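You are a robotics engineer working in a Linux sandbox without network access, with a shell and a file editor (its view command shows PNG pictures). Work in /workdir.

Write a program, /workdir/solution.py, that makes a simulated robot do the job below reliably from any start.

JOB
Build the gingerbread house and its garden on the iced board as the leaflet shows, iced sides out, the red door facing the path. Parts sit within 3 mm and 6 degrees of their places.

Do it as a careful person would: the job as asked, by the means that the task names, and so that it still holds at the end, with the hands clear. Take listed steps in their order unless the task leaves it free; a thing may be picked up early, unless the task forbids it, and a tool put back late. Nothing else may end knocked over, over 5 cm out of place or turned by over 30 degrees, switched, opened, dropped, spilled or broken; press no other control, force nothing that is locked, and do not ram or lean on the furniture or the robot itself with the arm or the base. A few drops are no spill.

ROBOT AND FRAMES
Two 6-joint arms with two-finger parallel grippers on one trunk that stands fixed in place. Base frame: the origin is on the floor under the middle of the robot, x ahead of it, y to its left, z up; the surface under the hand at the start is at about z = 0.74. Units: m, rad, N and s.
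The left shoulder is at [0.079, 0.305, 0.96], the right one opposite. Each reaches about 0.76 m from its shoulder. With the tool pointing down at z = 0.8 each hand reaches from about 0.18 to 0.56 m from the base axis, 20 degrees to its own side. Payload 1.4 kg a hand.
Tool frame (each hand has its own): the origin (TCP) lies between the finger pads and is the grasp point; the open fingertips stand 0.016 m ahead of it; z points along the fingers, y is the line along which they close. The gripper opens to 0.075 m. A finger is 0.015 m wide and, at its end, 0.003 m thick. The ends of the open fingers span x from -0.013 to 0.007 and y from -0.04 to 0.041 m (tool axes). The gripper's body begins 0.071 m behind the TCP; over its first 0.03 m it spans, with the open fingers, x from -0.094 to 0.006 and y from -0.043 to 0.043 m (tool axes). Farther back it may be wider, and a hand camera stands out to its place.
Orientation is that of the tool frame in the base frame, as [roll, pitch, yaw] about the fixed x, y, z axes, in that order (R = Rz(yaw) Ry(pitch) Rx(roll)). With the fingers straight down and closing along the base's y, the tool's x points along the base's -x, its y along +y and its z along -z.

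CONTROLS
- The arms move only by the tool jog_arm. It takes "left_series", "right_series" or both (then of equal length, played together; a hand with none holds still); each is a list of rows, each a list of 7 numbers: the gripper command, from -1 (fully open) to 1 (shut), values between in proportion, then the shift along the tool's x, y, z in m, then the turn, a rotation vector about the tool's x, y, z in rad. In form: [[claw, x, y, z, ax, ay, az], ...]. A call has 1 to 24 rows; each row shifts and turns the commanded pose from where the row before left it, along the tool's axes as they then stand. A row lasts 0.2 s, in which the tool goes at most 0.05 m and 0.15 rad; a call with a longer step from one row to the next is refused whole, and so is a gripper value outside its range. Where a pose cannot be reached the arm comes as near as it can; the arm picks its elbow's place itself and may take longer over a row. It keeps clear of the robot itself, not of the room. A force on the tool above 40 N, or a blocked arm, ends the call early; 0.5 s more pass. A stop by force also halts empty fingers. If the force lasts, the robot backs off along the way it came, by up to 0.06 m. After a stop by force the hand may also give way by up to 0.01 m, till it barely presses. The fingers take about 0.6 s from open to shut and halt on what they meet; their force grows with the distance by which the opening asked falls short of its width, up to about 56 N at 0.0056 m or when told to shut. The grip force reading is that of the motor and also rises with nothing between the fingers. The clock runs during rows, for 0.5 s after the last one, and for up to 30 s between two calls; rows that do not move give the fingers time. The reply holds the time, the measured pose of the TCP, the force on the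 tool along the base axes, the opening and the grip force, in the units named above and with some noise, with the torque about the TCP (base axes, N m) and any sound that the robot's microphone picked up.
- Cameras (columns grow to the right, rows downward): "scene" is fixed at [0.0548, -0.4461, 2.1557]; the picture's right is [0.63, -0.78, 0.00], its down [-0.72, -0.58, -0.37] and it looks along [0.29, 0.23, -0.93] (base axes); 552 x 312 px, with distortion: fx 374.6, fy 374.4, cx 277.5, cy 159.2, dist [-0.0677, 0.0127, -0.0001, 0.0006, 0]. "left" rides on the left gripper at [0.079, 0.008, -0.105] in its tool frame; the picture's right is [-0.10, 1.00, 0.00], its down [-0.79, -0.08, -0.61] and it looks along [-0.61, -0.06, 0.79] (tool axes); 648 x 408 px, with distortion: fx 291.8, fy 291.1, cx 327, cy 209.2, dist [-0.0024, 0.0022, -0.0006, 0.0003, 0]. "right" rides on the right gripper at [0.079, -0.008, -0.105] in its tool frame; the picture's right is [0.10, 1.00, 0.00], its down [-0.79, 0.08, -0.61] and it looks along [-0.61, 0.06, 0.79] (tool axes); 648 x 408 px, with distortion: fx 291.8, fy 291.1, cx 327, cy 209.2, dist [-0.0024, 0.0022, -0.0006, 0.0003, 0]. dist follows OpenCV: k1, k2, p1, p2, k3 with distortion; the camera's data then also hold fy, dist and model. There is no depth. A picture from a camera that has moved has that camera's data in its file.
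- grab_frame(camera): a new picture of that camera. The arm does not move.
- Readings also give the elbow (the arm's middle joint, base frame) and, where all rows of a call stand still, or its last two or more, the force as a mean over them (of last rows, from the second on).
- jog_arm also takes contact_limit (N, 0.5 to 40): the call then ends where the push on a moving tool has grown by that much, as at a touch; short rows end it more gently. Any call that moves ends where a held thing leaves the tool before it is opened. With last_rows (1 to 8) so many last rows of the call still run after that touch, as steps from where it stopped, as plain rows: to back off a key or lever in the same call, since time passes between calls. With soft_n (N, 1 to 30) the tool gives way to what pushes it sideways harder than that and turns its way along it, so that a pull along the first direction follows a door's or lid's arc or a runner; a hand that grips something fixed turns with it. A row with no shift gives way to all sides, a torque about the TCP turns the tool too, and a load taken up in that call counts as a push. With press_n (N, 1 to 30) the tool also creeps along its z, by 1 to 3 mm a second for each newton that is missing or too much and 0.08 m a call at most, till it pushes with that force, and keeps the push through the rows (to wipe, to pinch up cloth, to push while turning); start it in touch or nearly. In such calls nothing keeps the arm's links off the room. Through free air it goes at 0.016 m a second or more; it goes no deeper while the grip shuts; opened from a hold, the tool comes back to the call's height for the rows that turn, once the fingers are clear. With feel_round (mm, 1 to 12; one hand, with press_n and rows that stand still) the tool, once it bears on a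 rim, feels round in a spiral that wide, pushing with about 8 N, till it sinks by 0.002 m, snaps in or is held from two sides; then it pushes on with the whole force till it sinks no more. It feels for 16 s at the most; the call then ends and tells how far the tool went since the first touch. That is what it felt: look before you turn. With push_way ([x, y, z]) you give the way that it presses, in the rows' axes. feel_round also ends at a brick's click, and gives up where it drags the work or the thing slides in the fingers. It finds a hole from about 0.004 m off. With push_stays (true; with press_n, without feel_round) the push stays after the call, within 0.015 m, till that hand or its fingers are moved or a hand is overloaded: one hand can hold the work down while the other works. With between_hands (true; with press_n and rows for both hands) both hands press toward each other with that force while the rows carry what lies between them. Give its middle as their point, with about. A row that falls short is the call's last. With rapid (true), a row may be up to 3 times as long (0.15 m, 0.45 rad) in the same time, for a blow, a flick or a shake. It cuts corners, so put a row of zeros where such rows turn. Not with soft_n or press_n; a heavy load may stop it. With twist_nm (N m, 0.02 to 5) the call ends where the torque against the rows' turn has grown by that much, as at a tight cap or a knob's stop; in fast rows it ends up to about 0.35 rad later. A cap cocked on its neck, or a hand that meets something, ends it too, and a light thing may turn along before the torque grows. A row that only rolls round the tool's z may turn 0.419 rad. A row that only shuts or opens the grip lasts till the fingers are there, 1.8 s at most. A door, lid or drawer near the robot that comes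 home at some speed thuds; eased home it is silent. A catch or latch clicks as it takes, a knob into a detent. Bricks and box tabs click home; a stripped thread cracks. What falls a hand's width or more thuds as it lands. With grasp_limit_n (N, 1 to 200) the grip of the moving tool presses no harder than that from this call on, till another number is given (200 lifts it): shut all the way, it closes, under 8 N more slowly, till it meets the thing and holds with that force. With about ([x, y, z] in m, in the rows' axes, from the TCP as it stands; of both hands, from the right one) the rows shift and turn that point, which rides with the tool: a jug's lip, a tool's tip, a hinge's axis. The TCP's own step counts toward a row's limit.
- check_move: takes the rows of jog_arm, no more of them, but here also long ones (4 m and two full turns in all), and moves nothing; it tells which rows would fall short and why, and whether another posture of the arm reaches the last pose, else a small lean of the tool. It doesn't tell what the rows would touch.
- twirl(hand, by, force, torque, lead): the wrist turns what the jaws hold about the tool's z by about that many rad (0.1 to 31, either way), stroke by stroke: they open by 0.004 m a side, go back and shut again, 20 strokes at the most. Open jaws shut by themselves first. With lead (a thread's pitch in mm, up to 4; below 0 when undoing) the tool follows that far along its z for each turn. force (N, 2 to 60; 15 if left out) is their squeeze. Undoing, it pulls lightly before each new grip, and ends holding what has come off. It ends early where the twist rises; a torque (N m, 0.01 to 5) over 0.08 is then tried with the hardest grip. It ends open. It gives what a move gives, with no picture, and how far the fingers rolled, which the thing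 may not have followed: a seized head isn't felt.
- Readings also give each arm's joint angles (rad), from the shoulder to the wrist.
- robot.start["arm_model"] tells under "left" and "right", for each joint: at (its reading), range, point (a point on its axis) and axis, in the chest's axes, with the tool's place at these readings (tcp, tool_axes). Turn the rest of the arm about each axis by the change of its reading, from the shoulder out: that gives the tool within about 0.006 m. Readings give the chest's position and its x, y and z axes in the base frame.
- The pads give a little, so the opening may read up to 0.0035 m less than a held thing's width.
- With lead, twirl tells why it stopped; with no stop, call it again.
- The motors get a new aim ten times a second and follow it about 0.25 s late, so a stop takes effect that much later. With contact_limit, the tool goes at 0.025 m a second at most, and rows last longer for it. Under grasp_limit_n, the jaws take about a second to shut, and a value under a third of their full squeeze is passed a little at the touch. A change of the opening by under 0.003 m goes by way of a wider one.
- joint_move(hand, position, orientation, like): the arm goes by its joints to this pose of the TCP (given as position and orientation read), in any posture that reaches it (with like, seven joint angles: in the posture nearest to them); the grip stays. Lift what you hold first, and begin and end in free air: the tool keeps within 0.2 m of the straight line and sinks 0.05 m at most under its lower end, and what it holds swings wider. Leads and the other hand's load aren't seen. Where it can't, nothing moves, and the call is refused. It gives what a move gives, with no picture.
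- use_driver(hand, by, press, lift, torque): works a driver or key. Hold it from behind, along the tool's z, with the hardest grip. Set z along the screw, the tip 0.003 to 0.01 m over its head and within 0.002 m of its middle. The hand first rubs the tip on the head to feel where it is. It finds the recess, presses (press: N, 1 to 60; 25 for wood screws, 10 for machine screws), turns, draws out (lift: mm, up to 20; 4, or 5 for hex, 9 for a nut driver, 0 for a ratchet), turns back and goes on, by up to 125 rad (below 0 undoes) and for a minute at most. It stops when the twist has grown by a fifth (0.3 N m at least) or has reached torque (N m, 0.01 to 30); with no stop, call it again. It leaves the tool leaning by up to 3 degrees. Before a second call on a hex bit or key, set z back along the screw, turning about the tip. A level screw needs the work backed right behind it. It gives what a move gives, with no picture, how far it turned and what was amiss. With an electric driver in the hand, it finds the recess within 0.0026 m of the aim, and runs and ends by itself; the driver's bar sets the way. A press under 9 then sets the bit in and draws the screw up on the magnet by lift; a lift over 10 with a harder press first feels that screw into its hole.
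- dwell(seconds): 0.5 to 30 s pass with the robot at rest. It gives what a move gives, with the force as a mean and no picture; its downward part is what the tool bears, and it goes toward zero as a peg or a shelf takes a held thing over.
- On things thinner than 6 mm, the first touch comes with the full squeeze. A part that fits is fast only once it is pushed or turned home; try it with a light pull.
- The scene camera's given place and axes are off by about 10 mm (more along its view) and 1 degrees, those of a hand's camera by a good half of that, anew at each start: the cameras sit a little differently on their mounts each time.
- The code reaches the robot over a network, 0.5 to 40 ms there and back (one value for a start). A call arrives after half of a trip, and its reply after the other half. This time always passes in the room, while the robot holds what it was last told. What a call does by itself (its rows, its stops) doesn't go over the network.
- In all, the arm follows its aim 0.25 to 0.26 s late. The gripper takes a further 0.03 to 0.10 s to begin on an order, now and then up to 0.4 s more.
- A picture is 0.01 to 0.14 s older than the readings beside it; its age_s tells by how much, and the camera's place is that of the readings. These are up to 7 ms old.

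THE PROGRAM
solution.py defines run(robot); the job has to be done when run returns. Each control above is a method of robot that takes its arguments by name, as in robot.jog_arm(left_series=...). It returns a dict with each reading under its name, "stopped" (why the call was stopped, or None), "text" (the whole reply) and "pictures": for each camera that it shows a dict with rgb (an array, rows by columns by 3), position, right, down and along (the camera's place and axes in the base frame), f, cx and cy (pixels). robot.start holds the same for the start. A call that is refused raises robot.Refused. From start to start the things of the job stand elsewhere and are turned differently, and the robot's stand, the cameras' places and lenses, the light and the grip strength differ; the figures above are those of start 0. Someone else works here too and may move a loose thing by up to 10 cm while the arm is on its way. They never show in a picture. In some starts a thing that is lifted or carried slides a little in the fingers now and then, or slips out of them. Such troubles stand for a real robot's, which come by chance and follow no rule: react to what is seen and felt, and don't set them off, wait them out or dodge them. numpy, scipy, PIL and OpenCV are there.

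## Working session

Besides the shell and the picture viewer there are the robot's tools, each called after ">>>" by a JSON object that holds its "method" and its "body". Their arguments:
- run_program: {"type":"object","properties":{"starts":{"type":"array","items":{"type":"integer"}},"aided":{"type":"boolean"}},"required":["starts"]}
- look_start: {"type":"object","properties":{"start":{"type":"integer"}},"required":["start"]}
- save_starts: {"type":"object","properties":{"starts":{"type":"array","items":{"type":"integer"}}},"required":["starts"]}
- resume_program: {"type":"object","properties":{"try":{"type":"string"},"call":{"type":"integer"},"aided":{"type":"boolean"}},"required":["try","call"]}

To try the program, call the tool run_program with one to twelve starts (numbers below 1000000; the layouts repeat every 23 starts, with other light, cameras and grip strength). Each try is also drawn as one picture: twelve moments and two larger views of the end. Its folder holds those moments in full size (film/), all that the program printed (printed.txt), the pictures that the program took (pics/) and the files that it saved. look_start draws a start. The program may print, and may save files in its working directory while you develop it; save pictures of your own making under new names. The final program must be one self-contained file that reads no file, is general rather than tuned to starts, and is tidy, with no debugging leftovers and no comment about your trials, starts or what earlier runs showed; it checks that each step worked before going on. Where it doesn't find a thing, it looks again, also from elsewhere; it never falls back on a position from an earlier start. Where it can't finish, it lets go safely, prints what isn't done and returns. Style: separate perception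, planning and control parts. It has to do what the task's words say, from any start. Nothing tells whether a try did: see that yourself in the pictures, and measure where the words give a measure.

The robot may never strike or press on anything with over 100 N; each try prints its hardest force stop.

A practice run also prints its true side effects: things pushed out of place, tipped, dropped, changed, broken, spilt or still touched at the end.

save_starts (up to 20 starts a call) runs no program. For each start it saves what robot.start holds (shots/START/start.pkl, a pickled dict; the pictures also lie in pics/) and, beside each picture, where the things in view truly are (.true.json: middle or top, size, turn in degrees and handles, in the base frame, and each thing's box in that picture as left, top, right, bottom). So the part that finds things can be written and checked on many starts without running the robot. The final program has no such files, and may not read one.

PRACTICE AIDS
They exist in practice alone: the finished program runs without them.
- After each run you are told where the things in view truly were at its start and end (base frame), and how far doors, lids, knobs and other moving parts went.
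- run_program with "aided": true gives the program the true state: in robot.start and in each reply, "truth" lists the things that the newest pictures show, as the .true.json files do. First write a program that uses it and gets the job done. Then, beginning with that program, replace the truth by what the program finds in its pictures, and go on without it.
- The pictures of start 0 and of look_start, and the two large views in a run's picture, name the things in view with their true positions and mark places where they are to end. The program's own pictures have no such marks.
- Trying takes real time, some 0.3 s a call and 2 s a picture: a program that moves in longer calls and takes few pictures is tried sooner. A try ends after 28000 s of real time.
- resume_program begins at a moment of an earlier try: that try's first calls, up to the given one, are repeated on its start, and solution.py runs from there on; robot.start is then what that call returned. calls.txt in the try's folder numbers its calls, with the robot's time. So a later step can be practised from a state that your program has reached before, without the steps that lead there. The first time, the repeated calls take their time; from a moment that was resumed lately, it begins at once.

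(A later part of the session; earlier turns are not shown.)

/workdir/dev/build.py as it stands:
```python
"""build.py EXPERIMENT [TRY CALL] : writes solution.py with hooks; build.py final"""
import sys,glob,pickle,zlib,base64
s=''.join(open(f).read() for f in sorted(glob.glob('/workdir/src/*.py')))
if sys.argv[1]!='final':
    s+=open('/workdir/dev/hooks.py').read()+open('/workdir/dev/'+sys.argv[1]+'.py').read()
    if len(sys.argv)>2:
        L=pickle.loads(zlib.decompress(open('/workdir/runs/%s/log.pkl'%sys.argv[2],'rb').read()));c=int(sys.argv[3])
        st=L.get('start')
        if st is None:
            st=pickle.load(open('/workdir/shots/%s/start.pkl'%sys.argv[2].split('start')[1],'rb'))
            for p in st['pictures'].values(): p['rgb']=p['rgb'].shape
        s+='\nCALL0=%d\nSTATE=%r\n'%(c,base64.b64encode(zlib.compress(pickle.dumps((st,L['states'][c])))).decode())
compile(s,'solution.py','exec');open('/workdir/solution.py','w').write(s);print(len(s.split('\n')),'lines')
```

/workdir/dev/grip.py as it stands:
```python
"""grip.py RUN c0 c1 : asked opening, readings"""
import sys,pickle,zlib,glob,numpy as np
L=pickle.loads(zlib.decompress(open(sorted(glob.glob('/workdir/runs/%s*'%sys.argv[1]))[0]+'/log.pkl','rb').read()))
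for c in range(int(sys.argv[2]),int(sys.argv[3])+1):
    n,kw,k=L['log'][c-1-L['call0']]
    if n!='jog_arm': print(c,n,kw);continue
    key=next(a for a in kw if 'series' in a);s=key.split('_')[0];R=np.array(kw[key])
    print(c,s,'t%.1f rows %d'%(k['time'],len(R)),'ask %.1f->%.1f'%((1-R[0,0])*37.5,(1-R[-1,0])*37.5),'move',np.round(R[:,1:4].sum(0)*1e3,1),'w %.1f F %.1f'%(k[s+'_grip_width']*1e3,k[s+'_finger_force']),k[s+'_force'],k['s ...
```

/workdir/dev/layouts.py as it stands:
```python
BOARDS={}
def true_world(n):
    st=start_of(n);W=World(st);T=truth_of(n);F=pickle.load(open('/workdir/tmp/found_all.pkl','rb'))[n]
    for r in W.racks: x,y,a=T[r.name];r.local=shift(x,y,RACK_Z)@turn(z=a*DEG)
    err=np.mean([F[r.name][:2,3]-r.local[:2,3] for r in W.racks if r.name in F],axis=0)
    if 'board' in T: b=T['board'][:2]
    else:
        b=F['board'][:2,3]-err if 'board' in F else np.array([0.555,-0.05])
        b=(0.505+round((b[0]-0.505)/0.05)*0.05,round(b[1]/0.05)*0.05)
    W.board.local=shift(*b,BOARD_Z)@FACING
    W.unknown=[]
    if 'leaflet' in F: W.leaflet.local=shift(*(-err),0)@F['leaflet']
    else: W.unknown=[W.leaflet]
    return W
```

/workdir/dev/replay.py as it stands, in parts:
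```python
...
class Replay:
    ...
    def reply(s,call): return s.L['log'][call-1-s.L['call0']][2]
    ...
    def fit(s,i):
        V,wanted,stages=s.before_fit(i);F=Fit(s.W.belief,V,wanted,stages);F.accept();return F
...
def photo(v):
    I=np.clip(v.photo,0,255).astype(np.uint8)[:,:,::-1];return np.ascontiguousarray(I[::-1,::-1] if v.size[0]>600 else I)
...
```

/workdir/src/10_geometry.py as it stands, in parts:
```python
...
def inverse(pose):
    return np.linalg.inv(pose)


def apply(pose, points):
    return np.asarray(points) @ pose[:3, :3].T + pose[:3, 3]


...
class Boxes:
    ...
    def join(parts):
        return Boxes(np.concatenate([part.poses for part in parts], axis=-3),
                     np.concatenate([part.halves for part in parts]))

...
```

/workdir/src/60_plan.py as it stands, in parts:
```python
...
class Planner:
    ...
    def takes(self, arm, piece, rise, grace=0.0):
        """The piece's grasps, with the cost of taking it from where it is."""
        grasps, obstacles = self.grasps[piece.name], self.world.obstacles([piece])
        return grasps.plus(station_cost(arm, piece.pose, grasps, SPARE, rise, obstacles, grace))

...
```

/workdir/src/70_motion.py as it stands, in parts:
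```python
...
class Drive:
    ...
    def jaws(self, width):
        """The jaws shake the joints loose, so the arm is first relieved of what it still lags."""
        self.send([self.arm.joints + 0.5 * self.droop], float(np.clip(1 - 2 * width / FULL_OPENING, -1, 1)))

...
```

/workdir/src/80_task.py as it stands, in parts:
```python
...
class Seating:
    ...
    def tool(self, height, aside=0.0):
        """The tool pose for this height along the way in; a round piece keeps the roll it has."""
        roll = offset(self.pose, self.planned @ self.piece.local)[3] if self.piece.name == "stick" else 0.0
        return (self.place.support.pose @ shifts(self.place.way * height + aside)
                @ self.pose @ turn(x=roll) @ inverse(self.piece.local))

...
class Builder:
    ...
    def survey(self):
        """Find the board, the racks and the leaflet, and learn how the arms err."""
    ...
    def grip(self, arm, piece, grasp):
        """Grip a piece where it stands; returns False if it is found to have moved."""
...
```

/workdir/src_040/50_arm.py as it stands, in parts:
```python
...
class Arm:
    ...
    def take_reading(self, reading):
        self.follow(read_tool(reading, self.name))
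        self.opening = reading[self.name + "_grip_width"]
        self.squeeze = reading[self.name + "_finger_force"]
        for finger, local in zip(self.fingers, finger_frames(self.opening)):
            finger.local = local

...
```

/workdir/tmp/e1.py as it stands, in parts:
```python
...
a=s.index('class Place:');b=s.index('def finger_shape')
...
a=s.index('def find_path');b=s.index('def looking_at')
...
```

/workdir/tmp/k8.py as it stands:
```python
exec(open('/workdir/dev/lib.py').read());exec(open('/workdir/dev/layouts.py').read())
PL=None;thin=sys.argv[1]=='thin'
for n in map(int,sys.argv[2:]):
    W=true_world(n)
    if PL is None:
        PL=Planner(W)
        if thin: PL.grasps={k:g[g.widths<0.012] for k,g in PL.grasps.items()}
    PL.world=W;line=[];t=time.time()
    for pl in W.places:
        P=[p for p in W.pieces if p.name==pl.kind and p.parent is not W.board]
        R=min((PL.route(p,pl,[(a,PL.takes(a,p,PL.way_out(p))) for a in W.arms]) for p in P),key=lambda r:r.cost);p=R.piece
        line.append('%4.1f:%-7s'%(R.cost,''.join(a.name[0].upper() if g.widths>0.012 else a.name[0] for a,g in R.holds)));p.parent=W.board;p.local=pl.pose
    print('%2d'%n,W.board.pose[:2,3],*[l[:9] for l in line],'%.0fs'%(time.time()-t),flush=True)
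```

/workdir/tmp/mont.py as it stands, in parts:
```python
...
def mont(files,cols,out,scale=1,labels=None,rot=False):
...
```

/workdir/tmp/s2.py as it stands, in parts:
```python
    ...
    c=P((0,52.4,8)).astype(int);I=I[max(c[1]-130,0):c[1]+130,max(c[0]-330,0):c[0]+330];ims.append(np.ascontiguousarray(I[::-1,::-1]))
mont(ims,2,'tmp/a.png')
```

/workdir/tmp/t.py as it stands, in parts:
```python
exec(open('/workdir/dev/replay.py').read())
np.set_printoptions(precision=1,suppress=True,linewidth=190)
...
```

```bash
cd /workdir; (timeout 550 python3 tmp/k8.py thin 0 1 2 3 4 5 6 7 8 9 10 11 > tmp/k8a.txt 2>&1 &  timeout 550 python3 tmp/k8.py thin 12 13 14 15 16 17 18 19 20 21 22 > tmp/k8b.txt 2>&1; wait); cut -c1-78 tmp/k8a.txt tmp/k8b.txt;  for s in 26 30; do echo "== $s"; cut -c1-230 runs/041_start$s/notes.txt | grep -v locate; done
```

```text
 0 [ 0.505 -0.15 ] 11.4:rlr   inf:      6.9:r    12.8:lr    2.4:r     7.4:lr  
 1 [ 0.555 -0.05 ]  inf:      inf:     11.6:l    11.7:l     7.0:lr    9.2:lr  
 2 [ 0.505 -0.1  ]  9.9:lr    0.6:l     8.9:lr   12.5:lr    5.8:lr    5.9:l   
 3 [0.555 0.   ]  inf:      9.7:lrl   7.0:l    12.6:lr    2.0:r     7.1:lr   1
 4 [ 0.505 -0.15 ] 11.9:rlr   inf:      6.9:r    12.8:lr    5.4:r     7.8:lr  
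 5 [0.505 0.   ] 10.5:lrl   0.6:l     4.6:l     7.0:l     5.8:lr    9.4:lr    
 6 [0.505 0.   ]  inf:      inf:      3.3:l     7.0:l     6.6:lr    8.7:lr    
 7 [0.555 0.05 ]  inf:      9.7:lrl   3.3:l    12.6:lr    2.1:l     6.9:lr    
 8 [0.505 0.   ]  5.7:lr    1.0:l     2.9:l     7.1:l     6.7:lr    7.7:lr    
 9 [0.505 0.   ]  inf:      inf:      3.0:l     7.1:l     inf:      inf:      
10 [ 0.505 -0.05 ]  inf:      inf:      7.1:l    10.3:lr   13.0:lrl   inf:    
11 [0.505 0.05 ]  6.1:lr    9.8:lrl   2.8:l     3.4:l     1.3:l     7.0:lr    
12 [ 0.505 -0.05 ]  5.7:lr    0.6:l     3.7:r    13.1:lr    2.2:r     7.3:lr  
13 [ 0.505 -0.05 ] 10.1:lrl   0.5:l     9.3:lr   11.3:l     5.6:lr    7.5:lr  
14 [ 0.505 -0.05 ]  5.2:lr    2.8:l     3.4:r    12.8:lr    1.0:r     7.3:lr  
15 [ 0.505 -0.05 ]  5.5:lr    0.8:l     5.3:r    13.0:lr    1.7:r     7.4:lr  
16 [ 0.555 -0.15 ]  inf:      1.3:r     3.1:r    12.8:lr    0.7:r     7.3:lr  
17 [ 0.555 -0.1  ]  inf:      1.4:l    12.2:lr   15.2:l     5.7:lr   11.5:lrl 
18 [ 0.505 -0.05 ] 12.0:lrl   0.4:l     9.3:lr   11.3:l     5.6:lr    9.4:lr  
19 [ 0.555 -0.05 ]  inf:      6.2:l     7.2:r    12.7:lr    1.0:r     7.3:lr  
20 [ 0.505 -0.1  ] 11.0:rlr   inf:      8.2:l    12.5:lr    7.2:r     7.6:lr  
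21 [ 0.505 -0.05 ]  2.0:l     1.4:r     3.4:r    12.7:lr    0.7:r     7.4:lr  
22 [ 0.505 -0.1  ]  9.2:lr    0.7:l     3.3:r    13.2:lr    2.3:r     5.6:l   
== 26
 > take 11.0 l(w7 22,64 z-5+0-9 y+0-10+0 c0.3) r(w7 19,11 z-7+0+7 y+0-10+0 c0.2) l(w67 0,93 z+0-9-5 y+10+0+0 c1.9)
 > hand_over 10.7 r(w7 19,11 z-7+0+7 y+0-10+0 c0.2)
 > hand_over 6.2 l(w67 0,93 z+0-9-5 y+10+0+0 c1.9)
   58 pinch left 67.0 -> 66.4 mm 9.2 N
 > insert 0.1 
   SLID fit22 [ -5   0   1 -93 614  21]
 > hand_over 10.6 r(w7 -19,11 z+7+0+7 y+0+10+0 c0.2)
 > hand_over 6.1 l(w67 0,92 z+0-10-3 y+10+0+0 c1.9)
   108 pinch left 67.0 -> 66.3 mm 9.4 N
 > insert 0.1 
 s119(-1.1 -0.4 15.4) p120(-1.6 -1.1 1.3)F1 s122(-1.2 -0.2 1.2) placed126(-1.1 -0.2 0.3)
== call 126 t=220 real=228 back gable
 > take 2.0 l(w67 0,93 z+0+9-5 y-10+0+0 c1.9)
   139 pinch left 67.0 -> 66.6 mm 9.0 N
 > insert 0.1 
 s148(-2.0 -0.1 17.4) p149(-2.7 -0.9 2.3)F0 s151(-1.7 0.1 2.2) p152(-0.6 1.1 -1.2)F2 s154(-0.1 0.8 -0.3) placed158(0.3 0.2 0.0)
== call 158 t=265 real=265 front gable
 > take 6.3 r(w7 61,41 z-9+0-5 y+0-10+0 c2.7)
 > insert 0.9 
 > insert 11.4 
 > insert 14.1 
 > hand_over 16.0 l(w7 -0,16 z+0+0+10 y+0-10+0 c0.0)
 > hand_over 11.7 r(w7 61,25 z-9+0-5 y+0-10+0 c7.3)
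 > insert 1.0 
   SLID fit60 [ -1   0   3   3 -15  -4]
 > hand_over 15.8 l(w7 -16,44 z+5+0-9 y+0-10+0 c0.1)
 > hand_over 11.3 r(w7 61,25 z-9+0-5 y+0-10+0 c7.0)
 > insert 0.9 
 s280(-1.0 -0.9 36.8) p281(-0.3 -1.7 22.1)F1 p282(0.3 -1.8 9.8)F2 p283(-0.7 -0.8 1.7)F1 s285(0.4 -0.3 1.9) p286(0.4 -0.3 -0.1)F2 s288(0.3 -0.1 0.1) placed292(-0.2 -0.2 0.0)
== call 292 t=482 real=466 left wall
 > take 15.7 l(w7 51,51 z-7+0-7 y+0+10+0 c3.2) r(w7 18,62 z+7+0-7 y+0+10+0 c6.9)
 > hand_over 12.2 r(w7 18,62 z+7+0-7 y+0+10+0 c6.9)
 > insert 0.6 
 s336(-1.0 -1.5 38.4) p337(-0.7 -1.4 25.0)F1 p338(-0.4 -1.5 15.4)F1 p339(0.0 -2.0 6.0)F1 p340(-0.2 -0.9 -0.0)F2 s342(0.1 -0.4 -0.4) placed346(0.3 -0.7 -0.4)
== call 346 t=570 real=538 right wall
 > take 2.1 r(w7 62,46 z-7+0-7 y+0-10+0 c1.3)
 > insert 0.4 
 s368(-12.9 -1.2 10.2 ~0.6) p369(-2.5 -0.4 1.9)F0 p370(-0.7 -0.1 0.1)F2 s372(-1.6 0.3 0.2) s375(-1.2 0.5 0.4) placed379(-1.3 0.6 -0.0)
== call 379 t=612 real=579 left roof
 > take 7.4 l(w7 15,73 z-3+0-10 y+0-10+0 c0.3) r(w7 -66,47 z+10+0-3 y+0+10+0 c2.9)
 > hand_over 7.1 r(w7 -66,47 z+10+0-3 y+0+10+0 c2.9)
 > insert 0.4 
 s423(14.6 0.2 10.7 ~0.6) p424(2.8 0.8 2.1)F2 p425(0.1 3.1 0.6)F2 s427(0.0 3.5 0.9) s430(0.6 2.2 0.5) s433(0.5 1.9 0.5) s436(0.5 1.5 0.5) s439(0.5 1.2 0.5) placed443(0.1 0.7 0.3)
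== call 443 t=703 real=669 right roof
 > take 42.9 r(w11 -21,11 z+3+2-9 y+0+10+3 c3.9) l(w11 27,0 z-10+0+0 y+0-10-3 c34.6)
 > hand_over 38.9 l(w11 27,0 z-10+0+0 y+0-9-5 c34.6)
   SLID fit110 [  1   2   2 162  -7 -53]
   479 pinch left 10.8 -> 9.2 mm 54.2 N
 > insert 0.8 
  !! call 482 STOPPED stopped in row 5 (left hand): the held thing left the tool; the commanded pose is now the measured one
  !! call 482 heard: thud
Trying again: a piece has slipped out of the fingers.
 > search stick
Trying again: no way to bring the ridge to its place.
Trying again: no way to bring the ridge to its place.
Trying again: no way to bring the ridge to its place.
Trying again: no way to bring the ridge to its place.
Trying again: no way to bring the ridge to its place.
Trying again: no way to bring the ridge to its place.
Trying again: no way to bring the ridge to its place.
== call 490 t=836 real=855 end; pictures 154
MISSING ['ridge', 'left cane', 'right cane', 'left tree', 'right tree', 'left fence', 'right fence'] cpu 169
== 30
 > take 11.1 l(w7 23,63 z-7+0-7 y+0+10+0 c0.3) r(w7 -11,3 z-5+0+9 y+0-10+0 c0.3) l(w67 0,93 z+0-9-5 y+10+0+0 c1.9)
 > hand_over 10.8 r(w7 -11,3 z-5+0+9 y+0-10+0 c0.3)
   SLID fit13 [-1  0  3  7 -5 -1]
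   TRACK FAILED    fit18 N 38r 39l: window gable 152/0.39, right finger 139/0.70, right finger 56/0.98, left finger 52/0.46, left finger 51/0.80 | left hand 2.3/5, right hand 1.1/4, window gable 2.6/36
 > hand_over 6.2 l(w67 0,93 z+0-9-5 y+10+0+0 c1.9)
   64 pinch left 67.0 -> 67.1 mm 4.6 N
 > insert 0.1 
  !! call 69 STOPPED stopped in row 15 (left hand): the held thing left the tool; the commanded pose is now the measured one
Trying again: a piece has slipped out of the fingers.
 > search window gable
Trying again: no way to bring the back gable to its place.
Trying again: no way to bring the back gable to its place.
Trying again: no way to bring the back gable to its place.
Trying again: no way to bring the back gable to its place.
Trying again: no way to bring the back gable to its place.
Trying again: no way to bring the back gable to its place.
Trying again: no way to bring the back gable to its place.
== call 73 t=142 real=142 end; pictures 18
MISSING ['back gable', 'front gable', 'left wall', 'right wall', 'left roof', 'right roof', 'ridge', 'left cane', 'right cane', 'left tree', 'right tree', 'left fence', 'right fence'] cpu 18
```

```bash
cd /workdir; ls dev tmp | tr '\n' ' '; echo; grep -l -i "squeeze\|finger_force\|ask" runs/0[0-3]*/printed.txt | tr '\n' ' '; wc -l runs/0[0-2]*/printed.txt | awk '{printf "%s:%s ", $2,$1}' | sed 's#runs/##g;s#/printed.txt##g'
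```

```text
dev: D.json base.py bot.py build.py eng.py err.py ex1.py ex2.py ex3.py ex4.py fit.py grip.py hooks.py joints.py kit0.py kit1.py layouts.py lib.py moves.py path.py pic.py plot.py replay.py sub.py truth.py view.py x1.py x2.py x3.py x4.py  tmp: all.txt b.png bb.py c.png c1.py c2.py c3.py c4.py c5.py c6.py c7.py c7_039_start2.pkl c7_039_start21.pkl c8.py d1.py e1.py e2.py e3.py fix.pkl found.pkl found_all.pkl g1.py g2.py h1.py k1.py k2.py k3.py k4.py k5.py k6.py k7.py k8.py k8a.txt k8b.txt lp.pkl m1.py mont.py r1.py r2.py r3.py rp.pkl s1.py s2.py t.py t10.py t2.py t3.py t4.py t5.py t6.py t7.py t8.py t9.py thin.txt 
runs/004_start2/printed.txt runs/007_start2/printed.txt runs/007_start25/printed.txt runs/009_start2/printed.txt runs/024_start12/printed.txt runs/024_start3/printed.txt runs/024_start40/printed.txt runs/024_start7/printed.txt 004_start2:40 005_start2:189 006_start2:41 007_start2:78 007_start25:103 008_start2:58 009_start2:24 010_start2:4 011_start2:8 012_start2:13 013_start2:2 014_start2:32 015_start2:7 016_start2:5 017_start2:0 018_start2:0 019_start2:1 020_start2:18 021_start2:8 022_start2:39 023_start2:3 024_start12:2 024_start3:2 024_start40:2 024_start7:2 025_start2:33 026_start2:13 027_start2:10 028_start2:3 029_start2:11 total:751 
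```

```bash
cd /workdir; for r in 007_start2 007_start25 009_start2 024_start12 024_start3 024_start40; do echo "== $r"; grep -i "squeeze\|finger_force\|ask\|crash" runs/$r/printed.txt | cut -c1-420 | head -24; done; cat dev/x3.py | head -40
```

```text
== 007_start2
left_finger_force: 0.1
right_finger_force: 43.6
left_finger_force: 0.0
right_finger_force: 43.3
left_finger_force: 44.0
right_finger_force: 43.5
== 007_start25
left_finger_force: 0.0
right_finger_force: 38.5
left_finger_force: 0.0
right_finger_force: 38.0
left_finger_force: 0.0
right_finger_force: 38.4
left_finger_force: 39.9
right_finger_force: 39.1
== 009_start2
5 44.5 0.0058 8.9 [0.5, 0.2, 0.2] [0.5136, 0.3544, 0.8267] ['heard: crash']
left_finger_force: 8.9
right_finger_force: 0.0
heard: crash
== 024_start12
shut [ 0.08  0.05 39.95 40.05  0.91] open [20.94 20.99] [0.16 0.16] ask6.5 [5.96 6.  ] [0.11 0.1 ]
full [74.82 74.88  0.08  0.05  1.15] open [20.97 20.68] [0.21 0.3 ] ask6.5 [6.75 6.93] [0.66 0.51]
== 024_start3
shut [ 0.08  0.05 42.08 42.48  0.94] open [21.09 21.04] [0.18 0.19] ask6.5 [6.09 6.05] [0.11 0.09]
full [74.87 75.    0.07  0.1   1.12] open [20.67 20.8 ] [0.31 0.18] ask6.5 [6.15 6.72] [0.3  0.56]
== 024_start40
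shut [ 0.05  0.05 40.06 40.11  0.9 ] open [21.1 21. ] [0.11 0.13] ask6.5 [6.06 5.92] [0.12 0.14]
full [74.88 74.85  0.02  0.02  1.13] open [20.52 20.88] [0.32 0.29] ask6.5 [6.72 6.55] [0.59 0.51]
def main(B):
    global VERBOSE
    VERBOSE=False
    W=B.world;pl=W.places[1];p=W.pieces[0];arm=W.arms[0];D=B.drives[arm]
    D.glide(shift(z=0.025)@arm.tool.pose);q0=arm.joints.copy();T0_=arm.tool.pose
    rng=np.random.default_rng(0);tip=inverse(arm.tool.pose)@p.pose@shift(z=-0.011)
    def trial(name,way,k_f,extra,ramp,n=8,still=0):
        E=[];X=[];t=SPY.t
        dq=arm.solve(shifts(-np.array(way)*1e-3)@T0_)-arm.solve(T0_);sg=np.sign(dq)
        for k in range(n):
            q=arm.solve(shifts(rng.normal(0,0.0015,3))@T0_)
            swing=dq+sg*(k_f*FRICTION+extra)
            D.send(q-sg*FRICTION+np.outer(ramp,swing),still=still)
            E.append((q-arm.joints)*1e3);X.append(((arm.read_pose(arm.joints)@tip)[:3,3]-(arm.read_pose(q)@tip)[:3,3])*1e3)
        E=np.array(E);X=np.array(X)
        print(name,'%.1fs'%((SPY.t-t)/n),'dq',np.round(dq*1e3),'lag',np.round(E.mean(0)),'sd',np.round(E.std(0),1),'tip',X.mean(0),'sd',X.std(0))
    trial('a',(0,0,-8),2,0.004,(1,1,.66,.33,0))
    trial('b',(0,0,-8),2,0.004,(1,1,0))
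    trial('c',(0,0,-8),2,0.004,(1,1,.7,.45,.25,.12,.05,0))
    trial('d',(0,0,-8),3,0.008,(1,1,.66,.33,0))
    trial('e',(2,-3,-8),2,0.004,(1,1,.66,.33,0))
    trial('f',(-2,3,-8),2,0.004,(1,1,.66,.33,0))
    trial('g',(-2,3,-8),2,0.004,(1,1,0))
    trial('h',(0,0,-12),0,0.0,(1,1,.66,.33,0))
```

```bash
cd /workdir; python3 dev/grip.py 041_start26 48 58 | grep -v grab| cut -c1-100; python3 dev/grip.py 041_start26 128 141 | grep -v grab| cut -c1-100;  python3 dev/grip.py 041_start30 54 69 | grep -v grab| cut -c1-100; python3 dev/grip.py 041_start42 56 68 | grep -v grab| cut -c1-100; cat runs/009_start2/printed.txt | head -12 | cut -c1-200; cat runs/008_start2/printed.txt | head -30 | cut -c1-160
```

```text
48 left t92.1 rows 2 ask 0.0->75.0 move [0.4 0.3 0. ] w 74.5 F 0.1 [-0.2, 0.7, 0.7] 
49 left t97.5 rows 24 ask 75.0->75.0 move [95.6 86.5 -0.1] w 74.5 F 0.0 [0.1, 0.5, 1.8] 
50 left t99.0 rows 5 ask 75.0->75.0 move [ -6.3 -11.   21.7] w 74.5 F 0.0 [-0.4, -0.2, -0.2] 
53 left t100.3 rows 3 ask 75.0->75.0 move [11.6  5.8  6.2] w 74.5 F 0.0 [1.3, 2.0, 0.3] 
54 left t102.1 rows 6 ask 75.0->75.0 move [ 0.2  0.9 43.2] w 74.5 F 0.1 [1.1, 1.2, 0.8] 
57 left t103.4 rows 2 ask 75.0->66.4 move [-1.6 -2.6  0.3] w 66.7 F 3.3 [-1.2, 0.3, 0.2] 
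58 left t104.6 rows 2 ask 66.4->65.4 move [-1.3 -0.1 -0.3] w 66.4 F 9.2 [0.0, -0.1, 0.0] 
128 left t226.8 rows 2 ask 75.0->75.0 move [ 2.4  4.5 -7. ] w 74.8 F 0.1 [1.6, 0.4, 0.0] 
129 left t228.2 rows 2 ask 75.0->0.0 move [-0.9  2.1  3.9] w 0.2 F 40.1 [0.0, 0.2, -0.3] 
130 left t229.5 rows 2 ask 0.0->75.0 move [ 0.  -0.3  0.4] w 74.1 F 0.0 [0.4, -0.8, 0.7] 
132 left t231.3 rows 6 ask 75.0->75.0 move [39.1 14.5 54.9] w 74.1 F 0.1 [-2.0, -0.5, 0.3] 
134 left t232.6 rows 3 ask 75.0->75.0 move [ 1.9 -2.4 -4.1] w 74.1 F 0.0 [0.1, 1.0, 0.8] 
135 left t234.3 rows 6 ask 75.0->75.0 move [-0.5  1.9 46.5] w 74.1 F 0.1 [-1.3, -0.9, 0.6] 
137 left t235.7 rows 3 ask 75.0->75.0 move [ 5.5 -3.5  2. ] w 74.1 F 0.1 [-1.0, 0.0, 0.2] 
138 left t236.6 rows 2 ask 75.0->66.4 move [-3.9  2.2 -3.8] w 66.9 F 3.3 [0.3, 0.2, -0.2] 
139 left t237.7 rows 2 ask 66.4->65.4 move [-0.1  0.6 -0.4] w 66.6 F 9.0 [0.3, 0.3, 1.0] 
140 left t239.6 rows 7 ask 65.4->65.4 move [-30.7   2.9 -13.8] w 66.6 F 9.6 [-0.4, 0.4, -1.8] 
141 right t244.6 rows 22 ask 75.0->75.0 move [ 121.4 -140.9 -456.8] w 74.7 F 0.0 [-0.1, -0.4, -1.3] 
56 left t109.0 rows 3 ask 75.0->75.0 move [10.5  5.9  7.4] w 74.8 F 0.1 [1.5, 0.3, 0.3] 
57 left t110.7 rows 6 ask 75.0->75.0 move [-1.1 -0.4 43.8] w 74.8 F 0.1 [-0.3, 1.9, -1.0] 
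60 left t112.1 rows 3 ask 75.0->75.0 move [-0.5 -0.2  0.8] w 74.8 F 0.1 [0.7, 0.8, -0.7] 
61 left t113.2 rows 3 ask 75.0->75.0 move [-0.  -0.6 -0.3] w 74.8 F 0.0 [1.4, 0.4, 0.2] 
62 left t114.3 rows 3 ask 75.0->75.0 move [-0.  -0.1 -0.2] w 74.8 F 0.0 [1.3, 0.5, -0.9] 
63 left t115.4 rows 3 ask 75.0->75.0 move [-3.1  0.5  0.7] w 74.8 F 0.1 [1.2, 0.1, -0.8] 
64 left t116.5 rows 2 ask 75.0->66.4 move [ 0.8 -2.5 -0.2] w 67.1 F 4.6 [-0.1, 0.7, 0.8] 
65 right t117.7 rows 2 ask 6.4->36.7 move [-0.4  8.7  3.6] w 36.8 F 0.3 [0.4, -0.1, -0.6] 
66 right t119.8 rows 8 ask 36.7->36.7 move [  1.6   2.3 -49.6] w 36.8 F 0.0 [0.0, 1.7, -0.7] 
67 right t125.2 rows 24 ask 36.7->36.7 move [ 298.   -28.7 -242. ] w 36.8 F 0.1 [-0.3, 0.5, 0.3] 
68 right t126.9 rows 6 ask 36.7->36.7 move [ 60.7 -29.4 -59.1] w 36.8 F 0.1 [-0.2, 0.3, -1.6] 
69 left t130.4 rows 24 ask 66.4->66.4 move [-130.  -107.3   77.8] w 66.0 F 0.0 [-0.3, 0.1, -0.1] sto
57 right t107.7 rows 3 ask 75.0->75.0 move [6.  4.1 8. ] w 74.8 F 0.0 [1.7, -0.5, 0.6] 
58 right t109.4 rows 6 ask 75.0->75.0 move [-2.1 -4.2 50.1] w 74.8 F 0.1 [-0.2, -0.8, 0.9] 
61 right t110.8 rows 3 ask 75.0->75.0 move [-0.1 11.3 -6. ] w 74.8 F 0.1 [0.5, -0.3, -0.6] 
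62 right t112.0 rows 3 ask 75.0->75.0 move [-2.7 -5.5  3.1] w 74.8 F 0.0 [1.4, 0.3, 0.1] 
63 right t113.1 rows 3 ask 75.0->75.0 move [ 3.8  3.2 -2.7] w 74.8 F 0.1 [0.4, 0.2, -0.4] 
64 right t114.2 rows 3 ask 75.0->75.0 move [-0.3  0.8 -2.4] w 74.8 F 0.0 [0.4, -0.4, -1.4] 
65 right t115.8 rows 2 ask 75.0->66.4 move [-0.3 -4.7  4.1] w 66.9 F 3.5 [-0.5, -0.5, -0.2] 
66 right t117.5 rows 2 ask 66.4->65.4 move [-0.3 -0.1  0. ] w 66.3 F 7.4 [-0.3, 0.6, 0.1] 
67 left t118.6 rows 2 ask 6.4->36.7 move [-1.1  0.2 -0.2] w 36.9 F 0.0 [1.0, -0.2, -0.5] 
68 left t120.7 rows 8 ask 36.7->36.7 move [  0.3   1.  -48.9] w 36.9 F 0.0 [-0.2, -0.9, 0.1] 
5 44.5 0.0058 8.9 [0.5, 0.2, 0.2] [0.5136, 0.3544, 0.8267] ['heard: crash']
time: 44.5
left_position: [0.5136, 0.3544, 0.8267]
left_orientation: [3.105, 0.794, 1.693]
left_force: [0.5, 0.2, 0.2]
left_mean force: [0.44, 0.31, -0.21]
left_wrist_torque: [-0.02, -0.04, 0.01]
left_grip_width: 0.0058
left_finger_force: 8.9
left_joint angles: [-0.311, 0.908, 0.0, 1.204, 1.168, 0.787, -1.801]
left_elbow: [0.2776, 0.3713, 1.1226]
right_position: [0.2727, -0.3655, 1.1248]
   fit0 R 0s: board 304/1.00 | board 2.4/4
   fit1 R 0s: panel rack 72/0.21, door gable 67/0.97, window gable 63/0.97, roof 59/0.59, roof 59/0.37, wall 42/0.76, wall 41/0.98 | scene camera 1.7/8, panel r
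   fit2 R 0s: garden rack 105/0.97, tall tree 19/1.00, small tree 16/0.88, fence 19/0.74, fence 19/0.68, cane 13/0.77, cane 14/0.93, stick 27/0.48 | scene camer
   fit3 R 0s: leaflet 113/0.64 | leaflet 22.2/71
   fit4 N 0l: left finger 152/0.93, left finger 139/0.74 | left camera 5.7/11
   fit5 N 0r: right finger 161/0.78, right finger 136/0.97 | right camera 6.6/7
   fit6 R 2r: board 701/0.96 | right hand 7.1/66, board 6.9/5
   fit7 R 4r: garden rack 347/0.26, tall tree 119/1.00, small tree 106/0.65, fence 95/0.76, fence 138/0.96, cane 94/0.95, cane 94/1.00, stick 164/0.80 | right h
   fit8 R 7l: board 565/0.95 | left hand 5.8/78, board 2.0/6
   fit9 R 9l: panel rack 182/0.26, door gable 516/0.89, window gable 324/0.93, roof 665/0.93, roof 419/0.90, wall 160/0.68, wall 202/0.80 | left hand 3.6/10, pa
== call 10 t=29 real=30 surveyed
board [ 510.19 -100.36  765.1 ] -89.95171995756837
panel rack [479.13 254.18 757.93] -78.44160989757874
garden rack [ 482.2  -435.85  758.04] -97.47445749505354
0.829832689054703 ['l(w7 at -19,69 z[0.7, 0.0, -0.7] y[0.0, 1.0, 0.0] c0.6)']
   fit10 N 12l: panel rack 165/0.38, door gable 222/0.87, window gable 41/0.93, roof 242/0.99, roof 58/0.93, wall 172/0.97 | left hand 4.4/19, panel rack 1.6/1
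   glide13 l by [-2.5  2.1  3.8] left [-2.1 -0.1 -3.3] rot 15 | dq [ -3 -15   9   5  10  -7] miss [-3  8  2  5 -3  1]
   glide14 l by [2.1 0.1 3.3] left [ 0.2  0.5 -2.1] rot 3 | dq [ 2 -7 -2 -4  2 -1] miss [ 3  8 -6  2  0 -6]
   glide15 l by [  6.  -31.8 -29.7] left [-1.4  0.1 -3.7] rot 11 | dq [  69  -18  151 -203  -11   99] miss [1 9 0 1 6 0]
   fit11 F 16l: panel rack 206/0.57, door gable 253/0.79, window gable 34/0.91, roof 233/0.96, roof 40/0.90, wall 193/0.95 | left hand 1.4/4
   glide17 l by [ 2.3 -0.1  4.5] left [-0.7 -0.5 -0.5] rot 9 | dq [ 1 -7 -6  3 -3 -2] miss [ -2   7  -8  14  -3 -10]
   glide18 l by [0.7 0.5 0.5] left [-0.4 -0.5 -2.2] rot 6 | dq [  1  -7   8 -13   3  10] miss [-2  5  2 -4 -4  0]
   glide19 l by [0.4 0.5 2.2] left [ 0.2 -0.2 -0.6] rot 5 | dq [ 1 -5 -2  3  4  0] miss [-1  6 -8  8 -3 -2]
  grasp offset [ 0.29  0.2   0.6   2.93 -3.57 -2.06]
  !! call 20 heard: crash
  closed 0.0053 29.4
  closed 0.0053 29.8
   glide22 l by [ 0.  0. 25.] left [-1.  -0.4 -4.7] rot 13 | dq [  0 -30 -47  77   0   0] miss [-1 14 -4  5  0  0]
  lifted 0.0053 29.4
   fit12 N 23l: door gable 287/0.54 | door gable 0.8/5
```

```bash
cd /workdir; cat > tmp/w1.py <<'EOF'
exec(open('/workdir/dev/replay.py').read())
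def show(run,call,name,armi):
    R=Replay(run)
    i=max(k for k,f in enumerate(R.L['fits']) if f['views'][0][0]<call)
    F=R.fit(i);a=R.W.arms[armi];p=next(q for q in R.W.pieces if q.name==name)
    c0=max(v[0] for v in R.L['fits'][i]['views'])
    for c in range(c0,call+1):
        k=R.reply(c)
        if 'left_position' in k:
            for b in R.W.arms: b.take_reading(k)
        T=inverse(p.pose)@a.tool.pose
        tips=apply(T,np.array([(8.5,s*33.5,15.5) for s in(-1,1)])*1e-3)*1e3
        print(run,c,'tcp',T[:3,3]*1e3,'y',T[:3,1],'z',T[:3,2],'corner',tips.ravel().round(1))
    return R,F
ims=[]
for run,call,name,arm in (('041_start34',79,'door gable',0),('041_start23',93,'door gable',0),('041_start39',63,'window gable',1),('041_start26',139,'door gable',0),('041_start26',58,'window gable',0)):
    R,F=show(run,call,name,arm)
    v=F.edges[0].view;ims.append(photo(v)[100:408,130:520])
mont(ims,3,'tmp/a.png',1.3)
EOF
python3 tmp/w1.py
```

```text
041_start34 77 tcp [ 1.26  -4.681 93.828] y [-1.  0.  0.] z [-0.     0.708 -0.706] corner [ 34.8   0.3  76.8 -32.2   0.3  76.9]
041_start34 78 tcp [-0.139 -3.979 92.826] y [-1.     0.002 -0.002] z [ 0.002  0.706 -0.708] corner [ 33.4   0.9  75.9 -33.6   1.   75.8]
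041_start34 79 tcp [ 0.023 -3.609 93.34 ] y [-1.  0. -0.] z [ 0.     0.707 -0.707] corner [ 33.5   1.3  76.4 -33.5   1.4  76.4]
041_start23 90 tcp [-0.514 -5.754 93.929] y [-1.     0.01  -0.005] z [ 0.011  0.865 -0.501] corner [ 33.1   3.1  79.  -33.9   3.7  78.6]
041_start23 91 tcp [ 0.844 -3.661 93.203] y [-1.     0.002 -0.001] z [ 0.002  0.866 -0.5  ] corner [ 34.4   5.4  78.1 -32.6   5.6  78. ]
041_start23 92 tcp [ 0.739 -3.818 93.914] y [-1.     0.003 -0.001] z [ 0.003  0.867 -0.498] corner [ 34.3   5.3  78.9 -32.7   5.5  78.8]
041_start23 93 tcp [ 0.509 -3.796 94.011] y [-1.     0.002 -0.001] z [ 0.002  0.867 -0.498] corner [ 34.    5.3  78.9 -33.    5.5  78.9]
041_start39 61 tcp [-0.964  6.284 93.265] y [ 1.    -0.003  0.004] z [-0.001 -0.859 -0.512] corner [-34.4  -2.6  77.9  32.6  -2.8  78.2]
041_start39 62 tcp [ 2.134  4.996 92.641] y [ 1.     0.001 -0.001] z [ 0.001 -0.867 -0.498] corner [-31.4  -4.3  77.6  35.6  -4.2  77.5]
041_start39 63 tcp [ 1.974  4.954 93.177] y [ 1.     0.    -0.001] z [-0.001 -0.867 -0.498] corner [-31.5  -4.3  78.1  35.5  -4.3  78. ]
041_start26 136 tcp [-1.162 -6.242 95.122] y [-1.     0.002 -0.   ] z [ 0.002  0.865 -0.502] corner [ 32.4   2.8  80.  -34.6   3.   80. ]
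041_start26 137 tcp [-0.45  -4.678 92.433] y [-1.     0.001 -0.   ] z [ 0.001  0.867 -0.498] corner [ 33.1   4.5  77.4 -33.9   4.6  77.3]
041_start26 138 tcp [-0.938 -4.746 92.715] y [-1.     0.002  0.002] z [ 0.001  0.867 -0.498] corner [ 32.6   4.4  77.6 -34.4   4.5  77.7]
041_start26 139 tcp [-1.    -4.747 92.627] y [-1.     0.003  0.002] z [ 0.001  0.867 -0.498] corner [ 32.5   4.4  77.5 -34.5   4.5  77.6]
041_start26 56 tcp [ 0.51   4.088 92.439] y [ 1.    -0.002 -0.002] z [-0.003 -0.866 -0.5  ] corner [-33.   -5.   77.4  34.   -5.2  77.3]
041_start26 57 tcp [ 0.07   5.808 92.795] y [ 1.    -0.004  0.003] z [-0.002 -0.868 -0.497] corner [-33.4  -3.3  77.6  33.6  -3.5  77.8]
041_start26 58 tcp [ 0.121  5.813 92.786] y [ 1.    -0.003  0.001] z [-0.002 -0.868 -0.497] corner [-33.4  -3.3  77.7  33.6  -3.5  77.7]
```

View /workdir/tmp/a.png

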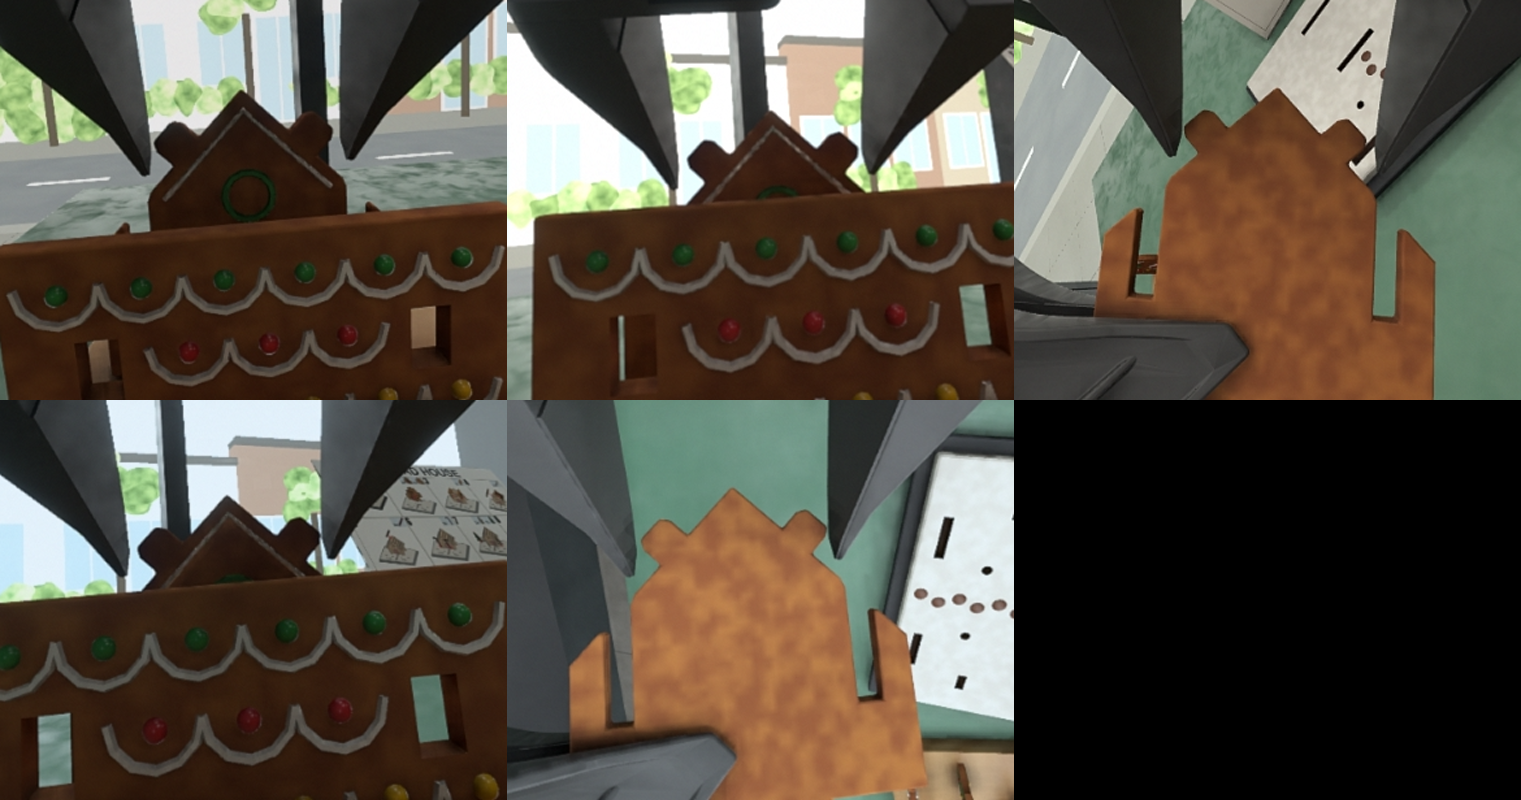

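```bash
cd /workdir; cat > tmp/w2.py <<'EOF'
import sys,pickle,zlib,glob,numpy as np
for d in sorted(glob.glob('/workdir/runs/04[01]*')):
    L=pickle.loads(zlib.decompress(open(d+'/log.pkl','rb').read()));o=[]
    for n,kw,k in L['log']:
        if n!='jog_arm': continue
        key=next(a for a in kw if 'series' in a);s=key.split('_')[0];R=np.array(kw[key]);a,b=(1-R[0,0])*37.5,(1-R[-1,0])*37.5
        if a!=b and 5<b<11: o.append('%s%.1f/%.1f'%(s[0],k[s+'_grip_width']*1e3,k[s+'_finger_force']))
    print(d[-11:],' '.join(o))
EOF
python3 tmp/w2.py
cat > dev/x5.py <<'EOF'
def main(B):
    W=B.world;B.survey();arm=W.arms[0];D=B.drives[arm]
    def cmd(ask,limit):
        r=SPY.jog_arm(left_series=[[1-ask/37.5,0,0,0,0,0,0]],grasp_limit_n=limit)
        r2=SPY.dwell(seconds=0.8)
        for a in W.arms: a.take_reading(r2)
        D.grip=1-ask/37.5
        return r['left_grip_width']*1e3,r['left_finger_force'],r2['left_grip_width']*1e3,r2['left_finger_force'],'crash' in r['text']+r2['text']
    for p,ask,limits in ((W.pieces[0],0,(2,3,4,5,5,6,6,7,7,7.9,7.9,9,10,11,12,14,16,20)),(W.pieces[1],62,(3,4,5,5,6,6,7,7,7.9,7.9,9,10,11,12,14,16,20))):
        G=B.planner.takes(arm,p,np.array([0,0,0.025]));G=G[G.widths>0.06]
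        if not np.isfinite(G.costs.min()): print('Trying none');continue
        def pinch(w):
            out=[];D.jaws(0.075)
            for lim in limits:
                x=cmd(ask,lim);out.append('%.0f:%.1f/%.1f'%(lim,x[1],x[3])+('X' if x[4] else ''))
                cmd(75,lim)
                if x[4]: break
            cmd(75,200)
            print('Trying ask',ask,' '.join(out[-11:]));return False
        D.pinch=pinch
        with contextlib.suppress(Stuck): B.grip(arm,p,G[G.costs.argmin()])
VERBOSE=0
EOF
python3 dev/build.py x5
```

```text
040_start11 
/040_start2 
2827 linesTraceback (most recent call last):
  File "/workdir/tmp/w2.py", line 3, in <module>
    L=pickle.loads(zlib.decompress(open(d+'/log.pkl','rb').read()));o=[]
                                   ~~~~^^^^^^^^^^^^^^^^^^^
FileNotFoundError: [Errno 2] No such file or directory: '/workdir/runs/040_start21/log.pkl'
```

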